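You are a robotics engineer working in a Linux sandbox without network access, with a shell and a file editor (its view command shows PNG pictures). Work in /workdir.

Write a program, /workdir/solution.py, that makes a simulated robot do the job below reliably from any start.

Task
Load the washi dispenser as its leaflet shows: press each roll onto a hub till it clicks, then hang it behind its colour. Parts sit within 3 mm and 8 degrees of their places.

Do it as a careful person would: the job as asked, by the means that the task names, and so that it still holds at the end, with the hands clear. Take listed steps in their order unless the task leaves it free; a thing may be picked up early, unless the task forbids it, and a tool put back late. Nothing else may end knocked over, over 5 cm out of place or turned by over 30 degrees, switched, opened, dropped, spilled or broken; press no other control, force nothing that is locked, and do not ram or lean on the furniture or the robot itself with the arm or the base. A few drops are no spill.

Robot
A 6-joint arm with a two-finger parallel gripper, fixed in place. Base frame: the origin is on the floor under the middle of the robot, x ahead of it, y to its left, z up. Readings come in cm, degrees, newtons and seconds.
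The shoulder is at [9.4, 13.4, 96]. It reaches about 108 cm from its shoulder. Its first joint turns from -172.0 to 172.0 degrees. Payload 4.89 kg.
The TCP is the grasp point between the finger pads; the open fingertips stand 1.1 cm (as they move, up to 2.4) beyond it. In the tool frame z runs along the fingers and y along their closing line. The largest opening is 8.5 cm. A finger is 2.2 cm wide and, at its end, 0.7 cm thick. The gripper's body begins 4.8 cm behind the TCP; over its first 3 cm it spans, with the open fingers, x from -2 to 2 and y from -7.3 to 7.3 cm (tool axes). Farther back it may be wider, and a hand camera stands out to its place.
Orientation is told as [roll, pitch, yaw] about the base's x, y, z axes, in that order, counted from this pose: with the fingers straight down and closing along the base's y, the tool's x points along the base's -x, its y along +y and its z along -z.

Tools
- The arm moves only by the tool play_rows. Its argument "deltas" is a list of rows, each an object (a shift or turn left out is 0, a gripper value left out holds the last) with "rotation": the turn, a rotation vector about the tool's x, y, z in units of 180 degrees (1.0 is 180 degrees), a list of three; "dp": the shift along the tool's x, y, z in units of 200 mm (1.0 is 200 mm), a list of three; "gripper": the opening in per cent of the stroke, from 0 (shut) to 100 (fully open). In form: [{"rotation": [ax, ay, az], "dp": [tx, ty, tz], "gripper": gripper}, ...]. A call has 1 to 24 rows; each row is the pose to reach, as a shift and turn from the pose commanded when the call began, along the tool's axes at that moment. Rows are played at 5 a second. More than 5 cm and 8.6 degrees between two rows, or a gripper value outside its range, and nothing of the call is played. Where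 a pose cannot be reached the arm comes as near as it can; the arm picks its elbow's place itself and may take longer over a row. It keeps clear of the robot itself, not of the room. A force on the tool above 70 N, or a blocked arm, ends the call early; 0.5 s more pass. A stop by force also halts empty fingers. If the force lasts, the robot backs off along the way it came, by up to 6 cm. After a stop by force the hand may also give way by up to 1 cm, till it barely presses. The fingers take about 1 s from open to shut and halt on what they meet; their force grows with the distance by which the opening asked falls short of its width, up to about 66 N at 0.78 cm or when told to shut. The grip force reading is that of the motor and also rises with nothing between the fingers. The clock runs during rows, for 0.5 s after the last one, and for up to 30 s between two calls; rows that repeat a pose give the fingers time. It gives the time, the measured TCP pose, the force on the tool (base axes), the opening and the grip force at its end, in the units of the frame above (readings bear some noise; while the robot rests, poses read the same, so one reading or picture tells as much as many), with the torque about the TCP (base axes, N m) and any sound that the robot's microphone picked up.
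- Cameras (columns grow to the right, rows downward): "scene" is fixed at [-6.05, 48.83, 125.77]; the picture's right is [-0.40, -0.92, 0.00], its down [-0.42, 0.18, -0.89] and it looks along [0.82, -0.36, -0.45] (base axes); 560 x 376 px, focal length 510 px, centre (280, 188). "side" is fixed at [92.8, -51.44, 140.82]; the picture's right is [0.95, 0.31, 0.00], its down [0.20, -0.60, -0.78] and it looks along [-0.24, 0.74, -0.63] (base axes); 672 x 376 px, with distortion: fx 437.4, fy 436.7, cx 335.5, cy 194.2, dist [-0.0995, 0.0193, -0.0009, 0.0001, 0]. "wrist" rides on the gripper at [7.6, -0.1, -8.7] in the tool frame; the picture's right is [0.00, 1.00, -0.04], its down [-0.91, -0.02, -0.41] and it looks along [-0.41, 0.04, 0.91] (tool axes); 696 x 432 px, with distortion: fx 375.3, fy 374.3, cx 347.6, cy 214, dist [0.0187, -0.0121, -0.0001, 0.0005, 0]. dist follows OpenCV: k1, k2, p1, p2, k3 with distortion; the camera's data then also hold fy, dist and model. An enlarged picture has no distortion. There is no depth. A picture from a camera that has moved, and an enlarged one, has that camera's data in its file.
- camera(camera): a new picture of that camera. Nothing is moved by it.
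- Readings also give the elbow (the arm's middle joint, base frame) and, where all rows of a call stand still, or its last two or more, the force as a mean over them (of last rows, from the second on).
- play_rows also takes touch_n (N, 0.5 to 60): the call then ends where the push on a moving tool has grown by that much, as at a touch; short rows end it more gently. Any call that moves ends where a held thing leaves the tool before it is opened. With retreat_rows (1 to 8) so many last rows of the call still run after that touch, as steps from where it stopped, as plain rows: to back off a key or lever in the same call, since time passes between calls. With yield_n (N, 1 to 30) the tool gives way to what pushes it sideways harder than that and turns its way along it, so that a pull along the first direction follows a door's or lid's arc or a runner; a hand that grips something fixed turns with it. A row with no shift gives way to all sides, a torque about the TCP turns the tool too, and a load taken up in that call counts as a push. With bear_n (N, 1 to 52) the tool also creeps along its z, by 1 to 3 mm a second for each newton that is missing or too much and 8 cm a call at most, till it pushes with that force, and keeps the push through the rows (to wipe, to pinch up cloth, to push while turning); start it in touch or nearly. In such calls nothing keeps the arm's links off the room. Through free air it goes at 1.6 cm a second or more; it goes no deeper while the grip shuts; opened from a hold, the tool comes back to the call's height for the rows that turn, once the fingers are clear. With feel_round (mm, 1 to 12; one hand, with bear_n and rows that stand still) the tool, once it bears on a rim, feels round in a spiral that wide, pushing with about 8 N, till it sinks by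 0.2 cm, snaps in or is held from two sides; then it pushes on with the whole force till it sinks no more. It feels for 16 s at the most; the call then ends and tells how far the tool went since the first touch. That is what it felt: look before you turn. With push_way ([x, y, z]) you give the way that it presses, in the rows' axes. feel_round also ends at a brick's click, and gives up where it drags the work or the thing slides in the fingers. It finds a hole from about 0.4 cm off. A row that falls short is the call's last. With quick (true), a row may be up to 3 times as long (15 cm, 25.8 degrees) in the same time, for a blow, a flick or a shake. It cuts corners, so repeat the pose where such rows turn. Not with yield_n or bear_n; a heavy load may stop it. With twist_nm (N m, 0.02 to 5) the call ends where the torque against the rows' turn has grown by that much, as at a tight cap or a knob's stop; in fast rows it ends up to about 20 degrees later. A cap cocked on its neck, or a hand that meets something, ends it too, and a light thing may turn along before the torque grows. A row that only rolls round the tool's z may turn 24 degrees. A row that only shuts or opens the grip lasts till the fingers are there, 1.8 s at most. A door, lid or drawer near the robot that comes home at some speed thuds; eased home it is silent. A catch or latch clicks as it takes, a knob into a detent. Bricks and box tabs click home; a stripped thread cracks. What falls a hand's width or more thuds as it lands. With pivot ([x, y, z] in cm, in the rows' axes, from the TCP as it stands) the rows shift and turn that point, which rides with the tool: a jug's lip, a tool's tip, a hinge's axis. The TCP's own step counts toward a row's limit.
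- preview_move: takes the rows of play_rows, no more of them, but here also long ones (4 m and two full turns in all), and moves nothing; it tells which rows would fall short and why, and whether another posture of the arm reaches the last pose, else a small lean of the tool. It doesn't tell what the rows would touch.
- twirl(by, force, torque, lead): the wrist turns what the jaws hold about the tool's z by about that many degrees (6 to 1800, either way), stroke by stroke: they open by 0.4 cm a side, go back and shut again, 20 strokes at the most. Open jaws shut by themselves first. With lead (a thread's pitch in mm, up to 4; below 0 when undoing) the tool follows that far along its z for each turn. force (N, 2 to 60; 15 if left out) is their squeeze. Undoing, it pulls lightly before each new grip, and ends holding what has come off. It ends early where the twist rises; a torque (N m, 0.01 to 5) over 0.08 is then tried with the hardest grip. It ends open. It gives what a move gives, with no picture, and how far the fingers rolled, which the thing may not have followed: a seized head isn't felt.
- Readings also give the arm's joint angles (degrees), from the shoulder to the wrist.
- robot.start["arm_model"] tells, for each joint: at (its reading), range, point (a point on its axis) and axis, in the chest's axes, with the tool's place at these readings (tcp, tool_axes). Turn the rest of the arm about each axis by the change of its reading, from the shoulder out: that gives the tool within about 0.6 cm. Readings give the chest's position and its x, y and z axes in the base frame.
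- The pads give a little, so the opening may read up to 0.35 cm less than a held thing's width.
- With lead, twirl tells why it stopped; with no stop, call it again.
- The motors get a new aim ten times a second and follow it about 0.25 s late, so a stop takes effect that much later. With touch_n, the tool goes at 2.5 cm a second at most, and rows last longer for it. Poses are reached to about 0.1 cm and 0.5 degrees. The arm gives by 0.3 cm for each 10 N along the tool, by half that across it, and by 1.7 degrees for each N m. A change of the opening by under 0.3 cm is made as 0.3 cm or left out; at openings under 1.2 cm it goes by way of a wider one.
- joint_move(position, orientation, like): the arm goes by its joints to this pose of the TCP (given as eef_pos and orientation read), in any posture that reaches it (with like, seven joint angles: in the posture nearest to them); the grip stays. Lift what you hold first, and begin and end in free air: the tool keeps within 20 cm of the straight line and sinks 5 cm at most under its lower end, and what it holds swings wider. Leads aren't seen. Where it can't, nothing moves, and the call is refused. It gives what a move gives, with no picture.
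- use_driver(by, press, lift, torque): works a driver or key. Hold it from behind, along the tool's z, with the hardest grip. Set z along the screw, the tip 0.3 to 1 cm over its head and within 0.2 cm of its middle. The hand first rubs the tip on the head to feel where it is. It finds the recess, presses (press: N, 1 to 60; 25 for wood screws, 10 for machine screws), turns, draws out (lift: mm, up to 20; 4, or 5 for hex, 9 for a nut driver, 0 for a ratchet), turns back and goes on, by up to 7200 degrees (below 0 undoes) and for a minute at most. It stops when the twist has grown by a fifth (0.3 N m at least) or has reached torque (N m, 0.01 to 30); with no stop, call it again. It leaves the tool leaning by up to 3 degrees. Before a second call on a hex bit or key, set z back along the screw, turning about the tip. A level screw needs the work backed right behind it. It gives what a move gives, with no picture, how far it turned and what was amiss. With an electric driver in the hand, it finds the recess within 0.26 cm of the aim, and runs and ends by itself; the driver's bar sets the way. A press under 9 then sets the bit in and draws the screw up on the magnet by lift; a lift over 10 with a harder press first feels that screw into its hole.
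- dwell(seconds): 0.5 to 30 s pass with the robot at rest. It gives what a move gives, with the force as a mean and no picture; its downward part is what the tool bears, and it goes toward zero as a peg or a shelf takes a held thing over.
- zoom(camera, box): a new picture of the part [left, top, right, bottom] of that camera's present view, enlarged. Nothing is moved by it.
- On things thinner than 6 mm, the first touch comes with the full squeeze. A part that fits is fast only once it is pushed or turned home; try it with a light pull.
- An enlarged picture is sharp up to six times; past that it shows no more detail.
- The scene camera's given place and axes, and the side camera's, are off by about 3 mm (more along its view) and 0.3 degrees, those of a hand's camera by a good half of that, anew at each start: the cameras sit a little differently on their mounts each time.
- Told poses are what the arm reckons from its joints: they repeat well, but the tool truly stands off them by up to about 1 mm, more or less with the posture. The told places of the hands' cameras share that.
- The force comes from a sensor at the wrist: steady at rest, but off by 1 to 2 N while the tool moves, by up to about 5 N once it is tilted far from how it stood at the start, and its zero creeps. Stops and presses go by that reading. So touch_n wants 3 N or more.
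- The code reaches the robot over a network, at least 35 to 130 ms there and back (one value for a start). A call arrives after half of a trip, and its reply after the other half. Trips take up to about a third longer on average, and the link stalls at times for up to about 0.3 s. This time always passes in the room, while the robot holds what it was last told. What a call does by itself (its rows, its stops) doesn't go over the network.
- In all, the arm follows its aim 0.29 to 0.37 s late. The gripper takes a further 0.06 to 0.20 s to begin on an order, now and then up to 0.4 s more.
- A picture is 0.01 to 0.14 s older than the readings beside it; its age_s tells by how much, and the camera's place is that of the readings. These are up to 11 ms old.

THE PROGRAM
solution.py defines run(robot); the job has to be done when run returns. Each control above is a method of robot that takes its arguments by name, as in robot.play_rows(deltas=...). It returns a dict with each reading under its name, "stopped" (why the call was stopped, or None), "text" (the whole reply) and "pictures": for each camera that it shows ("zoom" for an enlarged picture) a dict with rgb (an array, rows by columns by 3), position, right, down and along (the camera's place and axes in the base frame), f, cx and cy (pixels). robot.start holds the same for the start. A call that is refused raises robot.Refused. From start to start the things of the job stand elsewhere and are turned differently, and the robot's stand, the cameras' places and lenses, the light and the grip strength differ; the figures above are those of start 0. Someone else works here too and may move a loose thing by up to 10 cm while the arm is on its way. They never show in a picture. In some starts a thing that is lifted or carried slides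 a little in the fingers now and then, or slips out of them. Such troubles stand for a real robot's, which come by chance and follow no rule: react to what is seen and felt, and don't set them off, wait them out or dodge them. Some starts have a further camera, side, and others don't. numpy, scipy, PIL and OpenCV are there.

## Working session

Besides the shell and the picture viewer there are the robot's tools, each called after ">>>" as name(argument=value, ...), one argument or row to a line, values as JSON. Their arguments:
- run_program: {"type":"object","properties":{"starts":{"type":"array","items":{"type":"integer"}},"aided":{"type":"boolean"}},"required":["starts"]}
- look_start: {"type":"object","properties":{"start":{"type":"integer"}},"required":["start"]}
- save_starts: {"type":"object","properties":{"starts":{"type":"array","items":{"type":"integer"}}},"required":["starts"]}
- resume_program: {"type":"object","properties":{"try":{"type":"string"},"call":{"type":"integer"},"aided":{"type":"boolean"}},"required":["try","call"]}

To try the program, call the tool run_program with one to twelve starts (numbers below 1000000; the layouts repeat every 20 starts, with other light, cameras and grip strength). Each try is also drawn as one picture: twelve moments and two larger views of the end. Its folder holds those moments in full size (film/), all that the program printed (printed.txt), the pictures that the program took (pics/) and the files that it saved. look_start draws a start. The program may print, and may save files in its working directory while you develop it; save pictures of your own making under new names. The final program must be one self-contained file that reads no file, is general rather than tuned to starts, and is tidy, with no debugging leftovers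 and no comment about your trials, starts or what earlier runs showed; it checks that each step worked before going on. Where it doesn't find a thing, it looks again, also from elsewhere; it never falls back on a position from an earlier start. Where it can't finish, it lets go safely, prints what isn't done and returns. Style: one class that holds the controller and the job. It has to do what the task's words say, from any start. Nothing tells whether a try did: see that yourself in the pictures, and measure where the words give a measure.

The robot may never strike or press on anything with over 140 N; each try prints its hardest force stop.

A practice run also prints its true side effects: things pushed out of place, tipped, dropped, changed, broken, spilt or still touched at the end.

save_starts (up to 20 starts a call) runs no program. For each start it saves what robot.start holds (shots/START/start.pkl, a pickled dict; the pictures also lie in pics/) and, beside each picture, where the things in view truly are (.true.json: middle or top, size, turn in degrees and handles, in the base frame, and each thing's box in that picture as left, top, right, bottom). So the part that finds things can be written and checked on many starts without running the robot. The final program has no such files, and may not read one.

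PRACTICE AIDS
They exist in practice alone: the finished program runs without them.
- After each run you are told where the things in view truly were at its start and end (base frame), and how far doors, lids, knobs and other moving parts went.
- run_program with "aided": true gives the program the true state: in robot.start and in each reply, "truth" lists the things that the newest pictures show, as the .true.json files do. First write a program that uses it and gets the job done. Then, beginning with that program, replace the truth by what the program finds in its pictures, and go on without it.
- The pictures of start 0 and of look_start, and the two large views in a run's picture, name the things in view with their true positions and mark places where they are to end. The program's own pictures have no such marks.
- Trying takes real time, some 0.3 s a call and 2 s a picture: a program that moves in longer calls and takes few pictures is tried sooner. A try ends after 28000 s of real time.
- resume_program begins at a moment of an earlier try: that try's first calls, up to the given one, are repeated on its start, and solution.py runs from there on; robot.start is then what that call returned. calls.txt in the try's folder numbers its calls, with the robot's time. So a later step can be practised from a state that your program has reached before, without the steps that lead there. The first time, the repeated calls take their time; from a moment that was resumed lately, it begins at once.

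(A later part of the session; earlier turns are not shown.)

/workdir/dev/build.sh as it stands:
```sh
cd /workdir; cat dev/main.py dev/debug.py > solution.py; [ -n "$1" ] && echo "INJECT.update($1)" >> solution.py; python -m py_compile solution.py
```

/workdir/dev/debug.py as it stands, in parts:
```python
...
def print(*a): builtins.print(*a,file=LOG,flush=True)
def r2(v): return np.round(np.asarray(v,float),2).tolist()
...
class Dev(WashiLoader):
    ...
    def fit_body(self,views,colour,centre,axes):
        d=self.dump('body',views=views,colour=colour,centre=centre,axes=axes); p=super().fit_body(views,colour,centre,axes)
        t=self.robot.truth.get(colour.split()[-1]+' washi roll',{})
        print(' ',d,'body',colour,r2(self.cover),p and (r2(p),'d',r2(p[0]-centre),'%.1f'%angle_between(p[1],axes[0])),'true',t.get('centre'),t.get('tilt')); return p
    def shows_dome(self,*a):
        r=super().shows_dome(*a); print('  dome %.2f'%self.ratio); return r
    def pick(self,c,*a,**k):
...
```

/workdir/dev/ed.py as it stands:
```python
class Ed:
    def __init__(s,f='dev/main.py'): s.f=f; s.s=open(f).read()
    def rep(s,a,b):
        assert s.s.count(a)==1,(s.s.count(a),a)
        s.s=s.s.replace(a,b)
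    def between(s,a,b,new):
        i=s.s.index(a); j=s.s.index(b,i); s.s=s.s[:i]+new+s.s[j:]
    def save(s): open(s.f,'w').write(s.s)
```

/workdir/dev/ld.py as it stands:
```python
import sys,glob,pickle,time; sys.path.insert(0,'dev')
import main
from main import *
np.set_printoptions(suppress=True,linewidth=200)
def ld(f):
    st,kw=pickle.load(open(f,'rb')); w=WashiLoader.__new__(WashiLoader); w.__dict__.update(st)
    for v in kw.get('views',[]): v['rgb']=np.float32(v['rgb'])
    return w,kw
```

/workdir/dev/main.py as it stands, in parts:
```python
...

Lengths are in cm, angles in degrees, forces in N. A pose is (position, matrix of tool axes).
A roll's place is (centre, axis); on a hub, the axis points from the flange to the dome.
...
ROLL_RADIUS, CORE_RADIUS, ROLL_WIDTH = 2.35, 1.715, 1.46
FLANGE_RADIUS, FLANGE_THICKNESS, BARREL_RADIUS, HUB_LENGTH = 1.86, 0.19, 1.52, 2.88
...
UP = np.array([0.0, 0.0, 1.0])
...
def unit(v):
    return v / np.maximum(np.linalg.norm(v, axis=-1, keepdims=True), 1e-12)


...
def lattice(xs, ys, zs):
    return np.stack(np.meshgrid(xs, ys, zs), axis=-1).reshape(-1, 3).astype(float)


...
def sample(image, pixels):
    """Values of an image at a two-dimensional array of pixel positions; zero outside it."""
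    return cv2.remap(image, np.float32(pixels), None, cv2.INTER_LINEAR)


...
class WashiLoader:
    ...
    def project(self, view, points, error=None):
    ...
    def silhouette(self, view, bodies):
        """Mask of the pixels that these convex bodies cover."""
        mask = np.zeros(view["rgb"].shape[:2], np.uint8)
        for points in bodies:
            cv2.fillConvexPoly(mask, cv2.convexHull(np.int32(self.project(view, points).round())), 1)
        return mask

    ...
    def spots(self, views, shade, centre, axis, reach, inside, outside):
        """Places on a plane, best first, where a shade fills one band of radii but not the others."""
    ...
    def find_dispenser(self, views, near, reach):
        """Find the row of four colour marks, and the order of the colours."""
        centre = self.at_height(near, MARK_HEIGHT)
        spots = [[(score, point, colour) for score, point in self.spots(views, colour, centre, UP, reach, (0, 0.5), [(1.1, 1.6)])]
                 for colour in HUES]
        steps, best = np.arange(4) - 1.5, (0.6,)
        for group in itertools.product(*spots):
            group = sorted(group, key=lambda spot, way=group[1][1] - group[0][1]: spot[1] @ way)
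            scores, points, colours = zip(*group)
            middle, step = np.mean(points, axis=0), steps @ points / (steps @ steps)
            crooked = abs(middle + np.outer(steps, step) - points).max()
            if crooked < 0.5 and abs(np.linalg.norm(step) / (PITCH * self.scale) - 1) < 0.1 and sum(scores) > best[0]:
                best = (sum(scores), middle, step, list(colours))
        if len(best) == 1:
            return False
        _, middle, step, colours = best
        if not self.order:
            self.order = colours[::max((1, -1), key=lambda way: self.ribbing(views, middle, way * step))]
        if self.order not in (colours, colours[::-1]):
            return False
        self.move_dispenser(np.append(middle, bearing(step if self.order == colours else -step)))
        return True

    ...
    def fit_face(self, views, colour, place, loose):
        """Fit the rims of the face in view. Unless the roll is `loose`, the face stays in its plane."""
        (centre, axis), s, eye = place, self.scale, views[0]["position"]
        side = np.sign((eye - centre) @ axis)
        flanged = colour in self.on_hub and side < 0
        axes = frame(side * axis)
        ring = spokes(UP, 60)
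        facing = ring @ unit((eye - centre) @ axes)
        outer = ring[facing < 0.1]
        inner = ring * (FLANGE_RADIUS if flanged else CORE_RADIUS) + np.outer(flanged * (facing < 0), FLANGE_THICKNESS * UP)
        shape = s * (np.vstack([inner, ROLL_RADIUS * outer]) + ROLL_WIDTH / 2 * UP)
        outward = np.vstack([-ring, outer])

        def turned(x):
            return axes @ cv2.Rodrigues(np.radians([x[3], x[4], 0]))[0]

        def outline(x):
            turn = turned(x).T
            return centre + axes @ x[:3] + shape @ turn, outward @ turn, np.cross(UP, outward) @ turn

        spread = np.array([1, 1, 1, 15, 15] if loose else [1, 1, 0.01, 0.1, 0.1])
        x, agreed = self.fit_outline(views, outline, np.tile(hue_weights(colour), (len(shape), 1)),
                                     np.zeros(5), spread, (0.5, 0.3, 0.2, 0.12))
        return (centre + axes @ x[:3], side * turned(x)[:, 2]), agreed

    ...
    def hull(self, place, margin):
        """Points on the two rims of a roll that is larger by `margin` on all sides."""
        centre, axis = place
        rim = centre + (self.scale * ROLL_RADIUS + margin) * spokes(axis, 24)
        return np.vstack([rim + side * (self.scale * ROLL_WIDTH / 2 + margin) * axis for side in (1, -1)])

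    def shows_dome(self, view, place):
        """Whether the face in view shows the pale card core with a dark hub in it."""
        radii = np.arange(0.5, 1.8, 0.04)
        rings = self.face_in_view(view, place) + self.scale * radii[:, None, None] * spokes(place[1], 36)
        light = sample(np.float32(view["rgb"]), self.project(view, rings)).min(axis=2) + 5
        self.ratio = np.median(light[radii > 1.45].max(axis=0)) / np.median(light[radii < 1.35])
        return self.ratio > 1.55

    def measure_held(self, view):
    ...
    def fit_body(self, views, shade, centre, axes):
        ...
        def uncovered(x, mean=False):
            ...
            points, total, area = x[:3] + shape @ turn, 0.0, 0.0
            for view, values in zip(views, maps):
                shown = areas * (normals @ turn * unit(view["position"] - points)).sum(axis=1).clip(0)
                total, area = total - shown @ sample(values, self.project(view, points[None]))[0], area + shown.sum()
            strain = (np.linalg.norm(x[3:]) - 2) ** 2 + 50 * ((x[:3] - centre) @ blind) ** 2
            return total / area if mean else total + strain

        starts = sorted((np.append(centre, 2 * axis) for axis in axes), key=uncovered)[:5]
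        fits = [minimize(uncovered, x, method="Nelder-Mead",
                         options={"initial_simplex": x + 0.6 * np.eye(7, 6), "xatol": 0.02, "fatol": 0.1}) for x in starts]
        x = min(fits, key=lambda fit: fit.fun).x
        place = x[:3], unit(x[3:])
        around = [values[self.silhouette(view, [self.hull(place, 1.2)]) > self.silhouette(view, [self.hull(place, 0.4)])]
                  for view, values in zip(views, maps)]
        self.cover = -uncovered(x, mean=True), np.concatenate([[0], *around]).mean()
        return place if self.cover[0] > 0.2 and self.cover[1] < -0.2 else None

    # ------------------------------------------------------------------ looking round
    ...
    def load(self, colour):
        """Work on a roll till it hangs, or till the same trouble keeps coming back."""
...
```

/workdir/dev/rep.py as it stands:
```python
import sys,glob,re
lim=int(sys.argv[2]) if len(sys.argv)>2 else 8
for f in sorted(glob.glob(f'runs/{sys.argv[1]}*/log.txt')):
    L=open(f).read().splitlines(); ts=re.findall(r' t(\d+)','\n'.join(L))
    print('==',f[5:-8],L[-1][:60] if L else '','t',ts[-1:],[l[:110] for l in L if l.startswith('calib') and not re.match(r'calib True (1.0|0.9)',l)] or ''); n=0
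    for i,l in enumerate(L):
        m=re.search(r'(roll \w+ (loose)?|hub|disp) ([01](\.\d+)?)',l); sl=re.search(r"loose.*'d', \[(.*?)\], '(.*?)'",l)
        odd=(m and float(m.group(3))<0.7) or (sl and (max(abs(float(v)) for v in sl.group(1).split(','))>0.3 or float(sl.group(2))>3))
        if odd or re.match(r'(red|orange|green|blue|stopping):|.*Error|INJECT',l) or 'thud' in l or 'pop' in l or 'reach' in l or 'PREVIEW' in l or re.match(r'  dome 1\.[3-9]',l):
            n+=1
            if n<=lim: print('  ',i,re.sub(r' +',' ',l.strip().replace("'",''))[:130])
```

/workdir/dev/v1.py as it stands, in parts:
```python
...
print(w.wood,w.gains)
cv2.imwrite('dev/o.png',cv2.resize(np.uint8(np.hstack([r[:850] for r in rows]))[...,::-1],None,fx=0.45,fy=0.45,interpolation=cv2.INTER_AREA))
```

>>> run_program(
  starts=[15,19,31,42,46,48],
  aided=true,
)

```text
start 15: the program ran to its end; ended at 559 s after 444 calls; force stops 0; side effects: none; picture: runs/024_start15/film.png
truly, at the start (base frame, cm): washi dispenser middle [58.4, -2.7, 76.2], turned -50.0 degrees; tape hub middle [42.3, 15.6, 76.2], turned -103.0 degrees; tape hub middle [50.3, 17.9, 76.2], turned 175.0 degrees; tape hub middle [44.5, 7.6, 76.2], turned 77.0 degrees; tape hub middle [52.5, 9.9, 76.2], turned 2.0 degrees; red washi roll middle [86.1, -22.8, 74.2], turned 100.0 degrees; orange washi roll middle [70.3, -32.1, 74.2], turned 43.0 degrees; green washi roll middle [70.6, -16.8, 74.2], turned 130.0 degrees; blue washi roll middle [76.5, -11.2, 74.2], turned 112.0 degrees; hub block middle [47.4, 12.7, 74.3], turned -74.0 degrees; dispenser leaflet middle [90.5, 8.5, 87.0], turned -26.0 degrees; letter o block middle [42.7, 31.1, 74.9], turned 5.0 degrees
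truly, at the end (base frame, cm): washi dispenser middle [58.4, -2.7, 76.2], turned -50.0 degrees; tape hub middle [60.5, -3.1, 77.8], turned 40.0 degrees; tape hub middle [58.3, -0.6, 77.8], turned -140.0 degrees; tape hub middle [56.3, 1.9, 77.8], turned 40.0 degrees; tape hub middle [62.5, -5.5, 77.8], turned 40.0 degrees; red washi roll middle [56.3, 1.9, 77.8], turned -140.0 degrees; orange washi roll middle [58.3, -0.6, 77.8], turned 40.0 degrees; green washi roll middle [60.5, -3.1, 77.8], turned -140.0 degrees; blue washi roll middle [62.5, -5.5, 77.8], turned -140.0 degrees; hub block middle [47.4, 12.7, 74.3], turned -74.0 degrees; dispenser leaflet middle [90.5, 8.5, 87.0], turned -26.0 degrees; letter o block middle [42.7, 31.1, 74.9], turned 5.0 degrees

start 19: the program ran to its end; ended at 539 s after 417 calls; force stops 0; side effects: none; picture: runs/024_start19/film.png
truly, at the start (base frame, cm): washi dispenser middle [75.8, -17.2, 76.1], turned 22.0 degrees; tape hub middle [50.1, 6.6, 76.1], turned 101.0 degrees; tape hub middle [52.5, 14.0, 76.1], turned 158.0 degrees; tape hub middle [57.5, 4.1, 76.1], turned 53.0 degrees; tape hub middle [60.0, 11.6, 76.1], turned -87.0 degrees; red washi roll middle [74.8, -32.5, 74.2], turned 156.0 degrees; orange washi roll middle [81.6, -29.4, 74.2], turned 114.0 degrees; green washi roll middle [89.7, -34.5, 74.2], turned 126.0 degrees; blue washi roll middle [64.8, -31.2, 74.2], turned -69.0 degrees; hub block middle [55.0, 9.1, 74.4], turned -18.0 degrees; dispenser leaflet middle [90.2, 12.7, 86.2], turned -70.0 degrees
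truly, at the end (base frame, cm): washi dispenser middle [75.8, -17.3, 76.1], turned 21.0 degrees; tape hub middle [73.9, -16.6, 77.6], turned -69.0 degrees; tape hub middle [79.6, -14.5, 77.6], turned -69.0 degrees; tape hub middle [71.1, -17.8, 77.6], turned -69.0 degrees; tape hub middle [76.8, -15.6, 77.6], turned -69.0 degrees; red washi roll middle [71.1, -17.8, 77.6], turned 111.0 degrees; orange washi roll middle [73.9, -16.6, 77.6], turned -69.0 degrees; green washi roll middle [76.8, -15.6, 77.6], turned 111.0 degrees; blue washi roll middle [79.6, -14.5, 77.6], turned 111.0 degrees; dispenser leaflet middle [90.2, 12.7, 86.2], turned -70.0 degrees; hub block middle [55.1, 9.1, 74.4], turned -18.0 degrees

start 31: the program ran to its end; ended at 625 s after 506 calls; force stops 0; side effects: none; picture: runs/024_start31/film.png
truly, at the start (base frame, cm): washi dispenser middle [79.8, -8.0, 75.0], turned -14.0 degrees; tape hub middle [63.3, 8.4, 75.0], turned -120.0 degrees; tape hub middle [70.1, 12.3, 75.0], turned 178.0 degrees; tape hub middle [67.2, 1.6, 75.0], turned -76.0 degrees; tape hub middle [73.9, 5.5, 75.0], turned -75.0 degrees; red washi roll middle [101.5, -23.1, 73.2], turned 127.0 degrees; orange washi roll middle [91.0, -18.4, 73.2], turned -49.0 degrees; green washi roll middle [82.9, -26.8, 73.2], turned -143.0 degrees; blue washi roll middle [93.7, -31.6, 73.2], turned 148.0 degrees; hub block middle [68.6, 6.9, 73.3], turned -60.0 degrees; locking collar middle [43.6, 27.5, 72.9], turned -86.0 degrees; letter o block middle [51.0, 34.6, 73.8], turned -54.0 degrees; letter r block middle [47.9, 40.9, 73.9], turned -64.0 degrees; letter v block middle [46.7, 48.5, 73.9], turned -84.0 degrees
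truly, at the end (base frame, cm): washi dispenser middle [79.8, -8.2, 75.0], turned -15.0 degrees; tape hub middle [78.6, -6.6, 76.5], turned -105.0 degrees; tape hub middle [81.6, -7.4, 76.5], turned 73.0 degrees; tape hub middle [75.8, -5.8, 76.5], turned -105.0 degrees; tape hub middle [84.6, -8.2, 76.5], turned -105.0 degrees; red washi roll middle [75.8, -5.8, 76.5], turned -105.0 degrees; orange washi roll middle [78.6, -6.6, 76.5], turned -105.0 degrees; green washi roll middle [81.6, -7.4, 76.5], turned 73.0 degrees; blue washi roll middle [84.6, -8.2, 76.5], turned 75.0 degrees; hub block middle [68.7, 6.9, 73.3], turned -60.0 degrees; dispenser leaflet middle [98.0, 12.7, 86.7], turned -53.0 degrees

start 42: the program ran to its end; ended at 530 s after 408 calls; force stops 0; side effects: none; picture: runs/024_start42/film.png
truly, at the start (base frame, cm): washi dispenser middle [41.0, -51.5, 76.4], turned -91.0 degrees; tape hub middle [34.8, -21.4, 76.4], turned -144.0 degrees; tape hub middle [42.8, -19.5, 76.4], turned 85.0 degrees; tape hub middle [36.7, -29.5, 76.4], turned 99.0 degrees; tape hub middle [44.7, -27.6, 76.4], turned 137.0 degrees; red washi roll middle [49.7, -60.2, 74.5], turned 115.0 degrees; orange washi roll middle [45.1, -75.3, 74.5], turned 63.0 degrees; green washi roll middle [58.7, -65.8, 74.5], turned 66.0 degrees; blue washi roll middle [40.8, -66.3, 74.5], turned 152.0 degrees; letter o block middle [56.6, -2.8, 75.2], turned -69.0 degrees; letter r block middle [52.4, 7.6, 75.3], turned -63.0 degrees; letter v block middle [48.7, 12.7, 75.1], turned -56.0 degrees; locking collar middle [40.1, 4.3, 74.2], turned -61.0 degrees; stamp leaflet middle [72.3, 18.0, 86.9], turned -66.0 degrees; hub block middle [39.7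, -24.5, 74.6], turned -77.0 degrees; type holder middle [39.0, 23.7, 75.0], turned -96.0 degrees
truly, at the end (base frame, cm): washi dispenser middle [46.6, -43.2, 76.4], turned -84.0 degrees; tape hub middle [47.7, -41.5, 78.1], turned 6.0 degrees; tape hub middle [48.1, -44.7, 78.1], turned -174.0 degrees; tape hub middle [47.4, -38.4, 78.1], turned 6.0 degrees; tape hub middle [48.3, -47.8, 78.1], turned 6.0 degrees; red washi roll middle [47.4, -38.4, 78.1], turned 6.0 degrees; orange washi roll middle [47.7, -41.5, 78.1], turned 6.0 degrees; green washi roll middle [48.1, -44.7, 78.1], turned -174.0 degrees; blue washi roll middle [48.3, -47.8, 78.1], turned 6.0 degrees; dispenser leaflet middle [70.1, -39.5, 86.9], turned -97.0 degrees; hub block middle [39.7, -24.5, 74.6], turned -77.0 degrees

start 46: the program ran to its end; ended at 522 s after 399 calls; force stops 0; side effects: none; picture: runs/024_start46/film.png
truly, at the start (base frame, cm): washi dispenser middle [69.3, 9.6, 75.6], turned 89.0 degrees; tape hub middle [45.8, 10.9, 75.6], turned -99.0 degrees; tape hub middle [47.1, 18.9, 75.6], turned -119.0 degrees; tape hub middle [53.8, 9.6, 75.6], turned 47.0 degrees; tape hub middle [55.2, 17.6, 75.6], turned 40.0 degrees; red washi roll middle [84.9, -20.6, 73.6], turned 136.0 degrees; orange washi roll middle [74.1, -11.0, 73.6], turned 126.0 degrees; green washi roll middle [97.2, 0.3, 73.6], turned 127.0 degrees; blue washi roll middle [82.1, -5.0, 73.6], turned -55.0 degrees; hub block middle [50.5, 14.3, 73.8], turned -9.0 degrees
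truly, at the end (base frame, cm): washi dispenser middle [69.3, 9.6, 75.6], turned 89.0 degrees; tape hub middle [68.0, 8.1, 77.2], turned 180.0 degrees; tape hub middle [68.2, 14.4, 77.2], turned 179.0 degrees; tape hub middle [67.9, 4.8, 77.2], turned -1.0 degrees; tape hub middle [68.0, 11.1, 77.2], turned 179.0 degrees; red washi roll middle [67.9, 4.8, 77.2], turned -1.0 degrees; orange washi roll middle [68.0, 8.1, 77.2], turned 180.0 degrees; green washi roll middle [68.0, 11.1, 77.2], turned -1.0 degrees; blue washi roll middle [68.2, 14.4, 77.2], turned 179.0 degrees; hub block middle [50.5, 14.3, 73.8], turned -9.0 degrees; dispenser leaflet middle [95.4, 28.8, 85.5], turned -18.0 degrees

start 48: the program ran to its end; ended at 519 s after 400 calls; force stops 0; side effects: none; picture: runs/024_start48/film.png
truly, at the start (base frame, cm): washi dispenser middle [74.0, 4.3, 74.9], turned -89.0 degrees; tape hub middle [54.7, 21.8, 74.9], turned 64.0 degrees; tape hub middle [58.1, 29.0, 74.9], turned -122.0 degrees; tape hub middle [61.9, 18.4, 74.9], turned 86.0 degrees; tape hub middle [65.3, 25.6, 74.9], turned -163.0 degrees; red washi roll middle [79.2, -16.9, 73.0], turned 81.0 degrees; orange washi roll middle [93.7, -13.9, 73.0], turned 123.0 degrees; green washi roll middle [86.5, -13.8, 73.0], turned 137.0 degrees; blue washi roll middle [85.1, -1.1, 73.0], turned 55.0 degrees; hub block middle [60.0, 23.7, 73.2], turned -25.0 degrees; letter o block middle [54.4, 40.3, 73.8], turned -22.0 degrees; locking collar middle [34.0, 33.9, 72.8], turned -27.0 degrees; dispenser leaflet middle [96.3, 13.2, 85.0], turned -44.0 degrees; letter v block middle [42.6, 42.6, 73.8], turned 11.0 degrees; letter r block middle [50.0, 47.0, 73.8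], turned 9.0 degrees
truly, at the end (base frame, cm): washi dispenser middle [73.9, 4.3, 74.9], turned -89.0 degrees; tape hub middle [75.2, 5.8, 76.5], turned -179.0 degrees; tape hub middle [75.3, -0.3, 76.5], turned -179.0 degrees; tape hub middle [75.2, 8.9, 76.5], turned -179.0 degrees; tape hub middle [75.2, 2.8, 76.5], turned -179.0 degrees; red washi roll middle [75.2, 8.9, 76.5], turned 1.0 degrees; orange washi roll middle [75.2, 5.8, 76.5], turned 1.0 degrees; green washi roll middle [75.2, 2.8, 76.5], turned -179.0 degrees; blue washi roll middle [75.3, -0.3, 76.5], turned 1.0 degrees; dispenser leaflet middle [96.3, 13.2, 85.0], turned -44.0 degrees; hub block middle [60.0, 23.8, 73.2], turned -25.0 degrees
```

```bash
cd /workdir && python dev/rep.py 024 10; grep -h " body " runs/024*/log.txt | sed -E "s/ +/ /g; s/\(\[\[.*\]\], 'd',//; s/true.*//" | awk '{printf "%s | ", $0; if (NR%2==0) print ""}' | cut -c1-170 | head -40
```

```text
== 024_start15 all four rolls are hung t ['488'] 
   25 orange: the fingers didnt close on the roll
== 024_start19 all four rolls are hung t ['453'] 
   43 d26 roll green loose 0.91 ([59.89, 11.64, 88.37], d, [-0.01, 0.02, 0.49], 0.3) true [59.8, 11.6, 88.3]
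== 024_start31 all four rolls are hung t ['556'] 
== 024_start42 all four rolls are hung t ['457'] 
   19 d14 disp 0.0 [0.0, 0.0, 0.0, 0.0]
   20 red: the dispenser isnt where it was
   22 d16 roll red loose 0.99 ([47.47, -38.52, 85.01], d, [0.08, -0.16, 0.61], 4.2) true [47.5, -38.5, 85.0]
== 024_start46 all four rolls are hung t ['448'] 
== 024_start48 all four rolls are hung t ['448'] 
   50 d29 roll green loose 0.96 ([75.4, 2.51, 83.46], d, [0.09, -0.17, 0.61], 1.6) true [75.4, 2.6, 83.5]
 d16 body red [0.57, -0.4]  [0.11, -0.06, -0.04], '3.8')  |  d19 body orange [0.4, -0.37]  [-0.02, 0.01, -0.46], '0.2')  | 
 d28 body orange [0.53, -0.4]  [-0.06, 0.11, -0.09], '1.3')  |  d36 body green [0.57, -0.4]  [0.05, 0.01, -0.0], '0.2')  | 
 d44 body blue [0.57, -0.4]  [-0.04, 0.03, 0.06], '0.9')  |  d46 body red [0.52, -0.38]  [0.02, 0.08, -0.05], '0.5')  | 
 d47 body orange [0.5, -0.4]  [-0.11, 0.18, -0.14], '0.3')  |  d48 body green [0.55, -0.4]  [0.12, -0.01, -0.1], '0.5')  | 
 d49 body blue [0.49, -0.4]  [0.09, -0.05, 0.01], '3.8')  |  d16 body red [0.58, -0.39]  [-0.02, -0.12, -0.09], '0.0')  | 
 d24 body orange [0.54, -0.39]  [-0.17, -0.1, -0.19], '1.6')  |  d32 body green [0.58, -0.39]  [-0.0, -0.11, -0.1], '0.6')  | 
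 d40 body blue [0.57, -0.39]  [-0.0, -0.08, -0.06], '0.7')  |  d42 body red [0.52, -0.39]  [-0.08, -0.11, -0.06], '0.4')  | 
 d43 body orange [0.56, -0.38]  [-0.09, -0.04, -0.11], '0.6')  |  d44 body green [0.55, -0.39]  [0.02, -0.07, -0.09], '0.5')  | 
 d45 body blue [0.51, -0.39]  [0.17, -0.01, -0.0], '5.3')  |  d16 body red [0.58, -0.4]  [0.0, 0.06, -0.02], '0.4')  | 
 d24 body orange [0.53, -0.4]  [-0.11, 0.08, -0.07], '0.7')  |  d32 body green [0.57, -0.4]  [0.08, -0.03, 0.03], '0.9')  | 
 d33 body green [0.38, -0.4]  [-0.1, 0.01, 0.06], '1.5')  |  d37 body green [0.57, -0.4]  [0.01, 0.04, 0.02], '1.4')  | 
 d45 body blue [0.57, -0.4]  [-0.0, 0.01, 0.06], '0.1')  |  d46 body blue [0.37, -0.4]  [-0.14, -0.0, 0.09], '1.4')  | 
 d50 body blue [0.57, -0.4]  [0.06, -0.01, 0.05], '0.5')  |  d52 body red [0.52, -0.38]  [-0.08, 0.06, 0.01], '0.3')  | 
 d53 body orange [0.54, -0.4]  [-0.11, 0.04, 0.03], '0.2')  |  d54 body green [0.55, -0.4]  [0.02, 0.03, 0.0], '1.4')  | 
 d55 body blue [0.5, -0.4]  [0.15, -0.06, 0.12], '3.9')  |  d19 body red [0.57, -0.4]  [0.07, -0.13, -0.07], '4.3')  | 
 d27 body orange [0.55, -0.39]  [0.07, -0.07, -0.12], '4.2')  |  d35 body green [0.58, -0.4]  [0.07, 0.03, -0.02], '0.5')  | 
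 d43 body blue [0.57, -0.4]  [0.02, 0.01, 0.03], '2.0')  |  d45 body red [0.53, -0.39]  [0.04, 0.05, -0.03], '0.1')  | 
 d46 body orange [0.55, -0.39]  [0.04, 0.06, -0.13], '1.1')  |  d47 body green [0.55, -0.4]  [0.06, -0.02, -0.03], '0.9')  | 
 d48 body blue [0.49, -0.4]  [0.02, -0.07, 0.08], '3.5')  |  d16 body red [0.58, -0.39]  [-0.03, -0.05, -0.01], '0.3')  | 
 d24 body orange [0.54, -0.38]  [0.0, -0.04, -0.11], '2.0')  |  d32 body green [0.57, -0.39]  [-0.06, -0.1, -0.01], '0.3')  | 
 d40 body blue [0.56, -0.39]  [-0.02, 0.06, 0.04], '0.5')  |  d42 body red [0.52, -0.39]  [-0.02, -0.12, -0.04], '0.2')  | 
 d43 body orange [0.55, -0.38]  [0.03, -0.03, -0.05], '1.1')  |  d44 body green [0.55, -0.39]  [-0.05, -0.04, -0.04], '0.2')  | 
 d45 body blue [0.49, -0.39]  [-0.01, 0.24, 0.12], '6.0')  |  d16 body red [0.56, -0.4]  [0.06, 0.13, 0.03], '0.9')  | 
 d24 body orange [0.53, -0.4]  [0.02, 0.12, -0.05], '0.7')  |  d32 body green [0.55, -0.4]  [0.01, 0.13, 0.03], '1.0')  | 
 d40 body blue [0.56, -0.4]  [0.06, 0.03, 0.06], '0.5')  |  d42 body red [0.52, -0.38]  [0.06, 0.12, 0.01], '0.4')  | 
 d43 body orange [0.53, -0.4]  [0.02, 0.09, -0.05], '0.7')  |  d44 body green [0.56, -0.4]  [0.02, 0.04, 0.01], '1.0')  | 
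 d45 body blue [0.51, -0.4]  [0.07, -0.07, 0.11], '3.5')  | 
```

View /workdir/runs/024_start42/film.png

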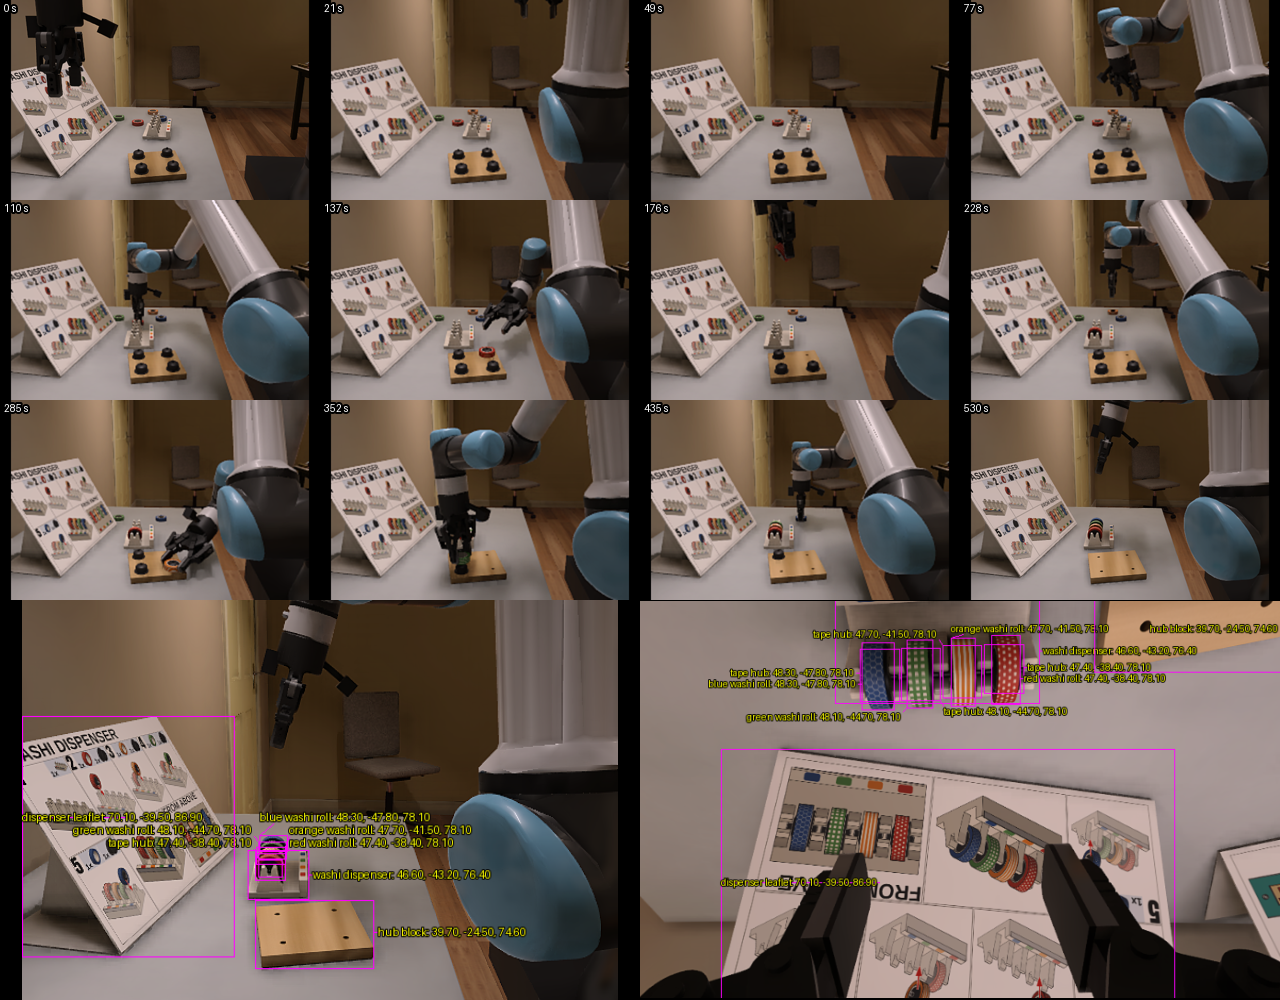

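```bash
cd /workdir && sed -n 20,36p runs/024_start15/log.txt | cut -c1-220; grep -n "" runs/024_start15/calls.txt | sed -n 165,180p | cut -c1-200
```

```text
  d14 disp 1.0 [-0.0, 0.02, -0.01, 0.0]
  eased 2.54(-1.0,2.1,-0.3) 1.82(-1.0,2.0,0.0) 1.61(-0.2,1.9,0.7) 1.61(-0.0,1.8,-0.1) 1.27(-0.1,1.9,-0.5) 0.97(-0.7,2.0,0.2) 0.75(-0.6,1.8,-0.2) 0.52(-0.6,2.6,-0.2) 0.15(-0.6,2.2,-0.4)
  d15 disp 1.0 [-0.1, -0.02, 0.01, -1.9]
  d16 body red [0.57, -0.4] ([[56.39, 1.86, 77.66], [0.63, -0.77, 0.06]], 'd', [0.11, -0.06, -0.04], '3.8') true [56.3, 1.9, 77.8] 90
PICK orange #160 t198
  d17 roll orange  1.0 ([70.28, -32.07, 74.22], 'd', [0.08, -0.18, 0.01], '0.0') true [70.3, -32.1, 74.2]
orange: the fingers didn't close on the roll
  d18 disp 1.0 [-0.04, 0.08, 0.0, -0.44]
  d19 body orange [0.4, -0.37] ([[74.29, -38.04, 74.23], [-0.0, -0.0, 1.0]], 'd', [-0.02, 0.01, -0.46], '0.2') true [74.3, -38.1, 74.2] 0
  d20 roll orange loose 0.94 ([74.29, -38.02, 74.18], 'd', [-0.0, 0.01, -0.05], '0.3') true [74.3, -38.1, 74.2]
PICK orange #211 t266
  d21 roll orange  1.0 ([74.3, -38.02, 74.19], 'd', [0.01, -0.0, 0.01], '0.0') true [74.3, -38.1, 74.2]
  in hand [[0.09, -0.0, 1.67], [-0.0, 0.0, -1.0]] w 4.76
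  d22 roll orange loose 1.0 ([50.33, 17.83, 88.2], 'd', [-0.02, -0.03, -0.01], '0.6') true [50.4, 17.8, 88.2]
  d23 hub 1.0 ([50.25, 17.89, 75.26], [-0.04, 0.06, -0.0])
   #234 t298 ['heard: snap'] stopped in row 16: TOUCH F [-0.9, 0.0, 1.5] w 4.76
  lowered: off [0.05, 0.02, -0.0] F [-0.9, 0.0, 1.5]
165:165 204.7 s play_rows
166:166 204.7 s preview_move
167:167 209.4 s play_rows
168:168 211.2 s play_rows
169:169 213.1 s play_rows
170:170 213.1 s preview_move
171:171 215.8 s play_rows
172:172 215.9 s preview_move
173:173 219.9 s play_rows
174:174 220.0 s camera
175:175 220.2 s preview_move
176:176 224.6 s play_rows
177:177 224.7 s camera
178:178 224.9 s preview_move
179:179 227.4 s play_rows
180:180 227.4 s camera
```

```bash
cd /workdir && cat > dev/t12.py <<'EOF'
from ld import *
import json
seen={}; ims=[]
for r in sorted(glob.glob('runs/0*')):
    n=r.split('start')[-1]; F=sorted(glob.glob(r+'/d*_calib.pkl'))
    if n in seen or not F or int(r[5:8])<17: continue
    w,k=ld(sorted(glob.glob(r+'/d*.pkl'))[-1]); T=ld(F[0])[1]['truth']; seen[n]=w.order
    if 'dispenser leaflet' not in T or not w.boards: continue
    c=np.array(T['dispenser leaflet']['centre']); b=min(w.boards,key=lambda b:np.linalg.norm(b.mean(0)-c))
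    g=b[2]+lattice(np.linspace(0,1,390),np.linspace(0,1,270),0)[:,:2]@np.array([b[3]-b[2],b[0]-b[2]]); g=g.reshape(270,390,3)
    nrm=unit(np.cross(b[1]-b[0],b[2]-b[0])); nrm*=np.sign(nrm[2])
    best=(0,None)
    for j in sorted(glob.glob(r+'/pics/*wrist.json'))[:22]:
        v=json.load(open(j)); v={a:(np.array(x) if isinstance(x,list) else x) for a,x in v.items()}
        im=cv2.imread(j[:-4]+'png')
        if im is None: continue
        px=w.project(v,g); ok=((px>0)&(px<(696,300))).all(-1).mean(); d=v['position']-c
        s=ok**2*(unit(d)@nrm)/np.linalg.norm(d)
        if s>best[0]: best=(s,sample(im,px))
    if best[1] is not None: ims.append(cv2.putText(best[1],n,(5,20),0,0.7,(0,0,255),2))
print(set(map(tuple,seen.values())),len(seen),len(ims))
ims=ims[:16]
cv2.imwrite('dev/o.png',np.vstack([np.hstack(ims[i:i+4]) for i in range(0,len(ims)//4*4,4)]))
EOF
python dev/t12.py
```

```text
{('red', 'orange', 'green', 'blue')} 22 22
```

View /workdir/dev/o.png

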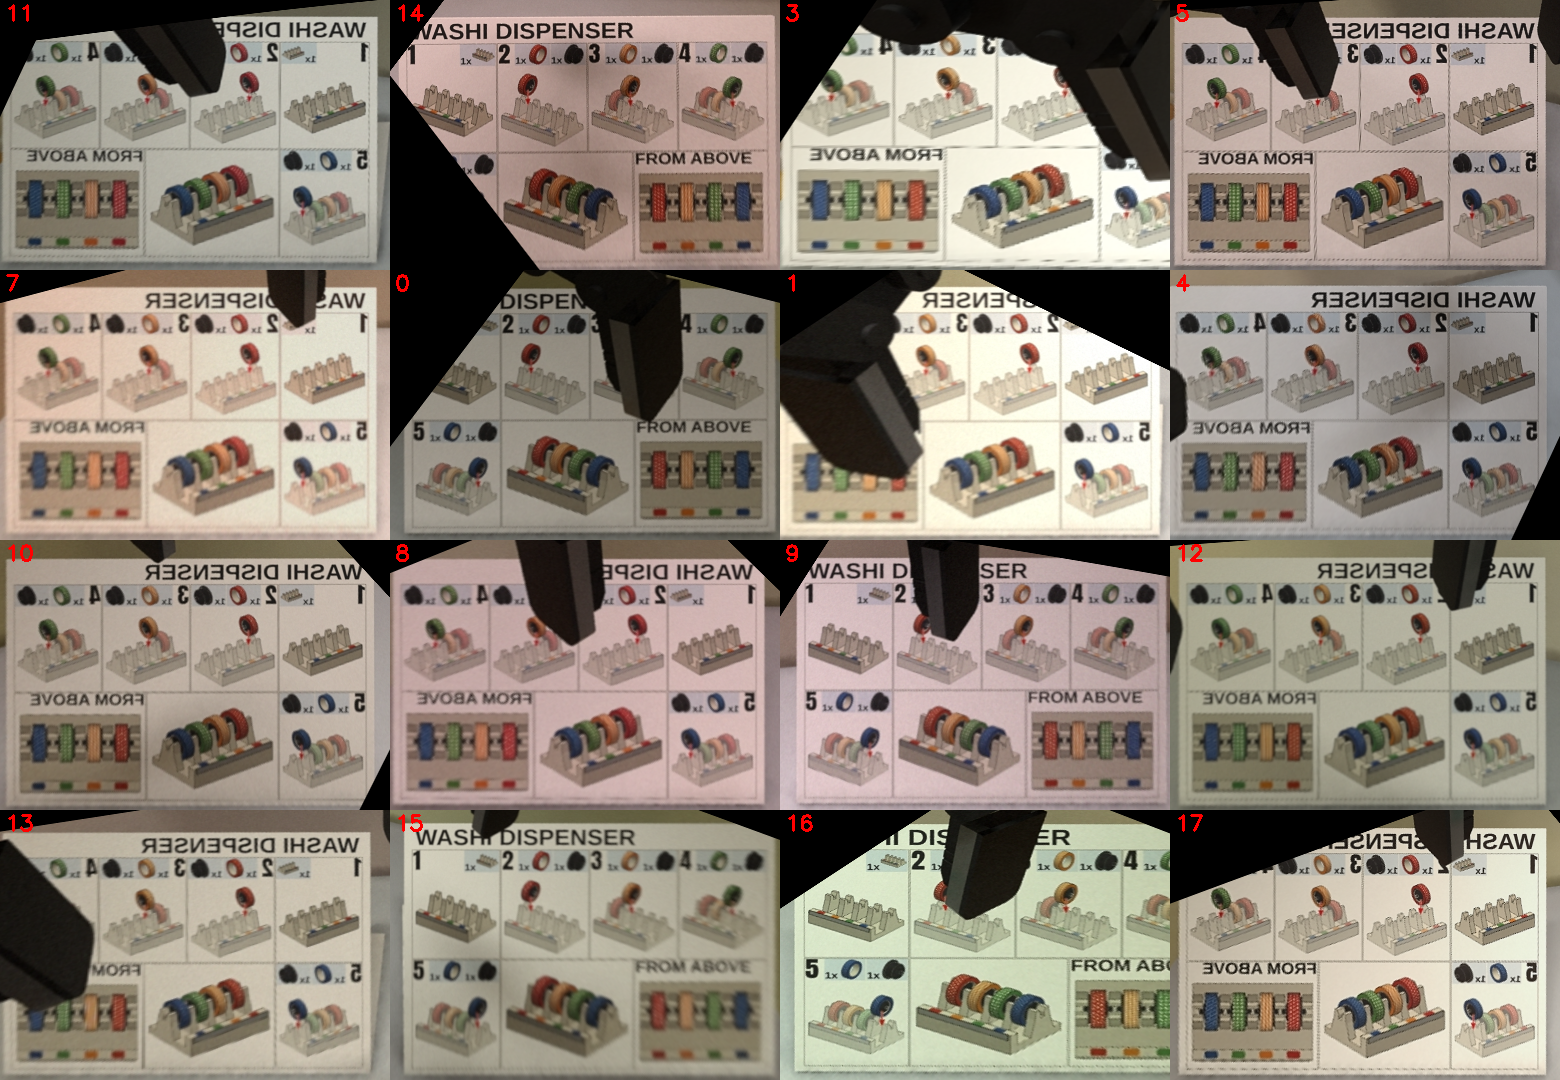

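```bash
cd /workdir && cat > /tmp/e.py <<'EOF'
import sys; sys.path.insert(0,'dev')
from ed import Ed
e=Ed()
e.rep('''        self.ratio = np.median(light[radii > 1.45].max(axis=0)) / np.median(light[radii < 1.35])
        return self.ratio > 1.55
''','''        return np.median(light[radii > 1.45].max(axis=0)) > 1.55 * np.median(light[radii < 1.35])
''')
e.rep('''        fits = [minimize(uncovered, x, method="Nelder-Mead",
                         options={"initial_simplex": x + 0.6 * np.eye(7, 6), "xatol": 0.02, "fatol": 0.1}) for x in starts]
''','''        fits = [minimize(uncovered, x, method="Nelder-Mead",
                         options={"initial_simplex": x + 0.6 * np.eye(7, 6), "xatol": 0.02, "fatol": 0.1})
                for x in starts]
''')
e.rep('''        around = [values[self.silhouette(view, [self.hull(place, 1.2)]) > self.silhouette(view, [self.hull(place, 0.4)])]
                  for view, values in zip(views, maps)]
        self.cover = -uncovered(x, mean=True), np.concatenate([[0], *around]).mean()
        return place if self.cover[0] > 0.2 and self.cover[1] < -0.2 else None
''','''        wide, tight = [self.hull(place, 1.2)], [self.hull(place, 0.4)]
        around = [values[self.silhouette(view, wide) > self.silhouette(view, tight)]
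                  for view, values in zip(views, maps)]
        return place if max(uncovered(x, mean=True), np.concatenate([[0], *around]).mean()) < -0.2 else None
''')
e.rep('''        spots = [[(score, point, colour) for score, point in self.spots(views, colour, centre, UP, reach, (0, 0.5), [(1.1, 1.6)])]
''','''        spots = [[(*spot, colour) for spot in self.spots(views, colour, centre, UP, reach, (0, 0.5), [(1.1, 1.6)])]
''')
e.rep('''        inner = ring * (FLANGE_RADIUS if flanged else CORE_RADIUS) + np.outer(flanged * (facing < 0), FLANGE_THICKNESS * UP)
''','''        inner = FLANGE_RADIUS * ring + np.outer(facing < 0, FLANGE_THICKNESS * UP) if flanged else CORE_RADIUS * ring
''')
e.save()
e=Ed('dev/debug.py')
e.rep("r2(self.cover),","")
e.rep("print('  dome %.2f'%self.ratio)","print('  dome',r)")
e.save()
EOF
python /tmp/e.py; awk 'length>120{print FILENAME": "FNR": "length}' dev/main.py; python -m pyflakes dev/main.py 2>&1 | head; cp dev/main.py solution.py; python -m py_compile solution.py
```

```text
python3.13: No module named pyflakes
```

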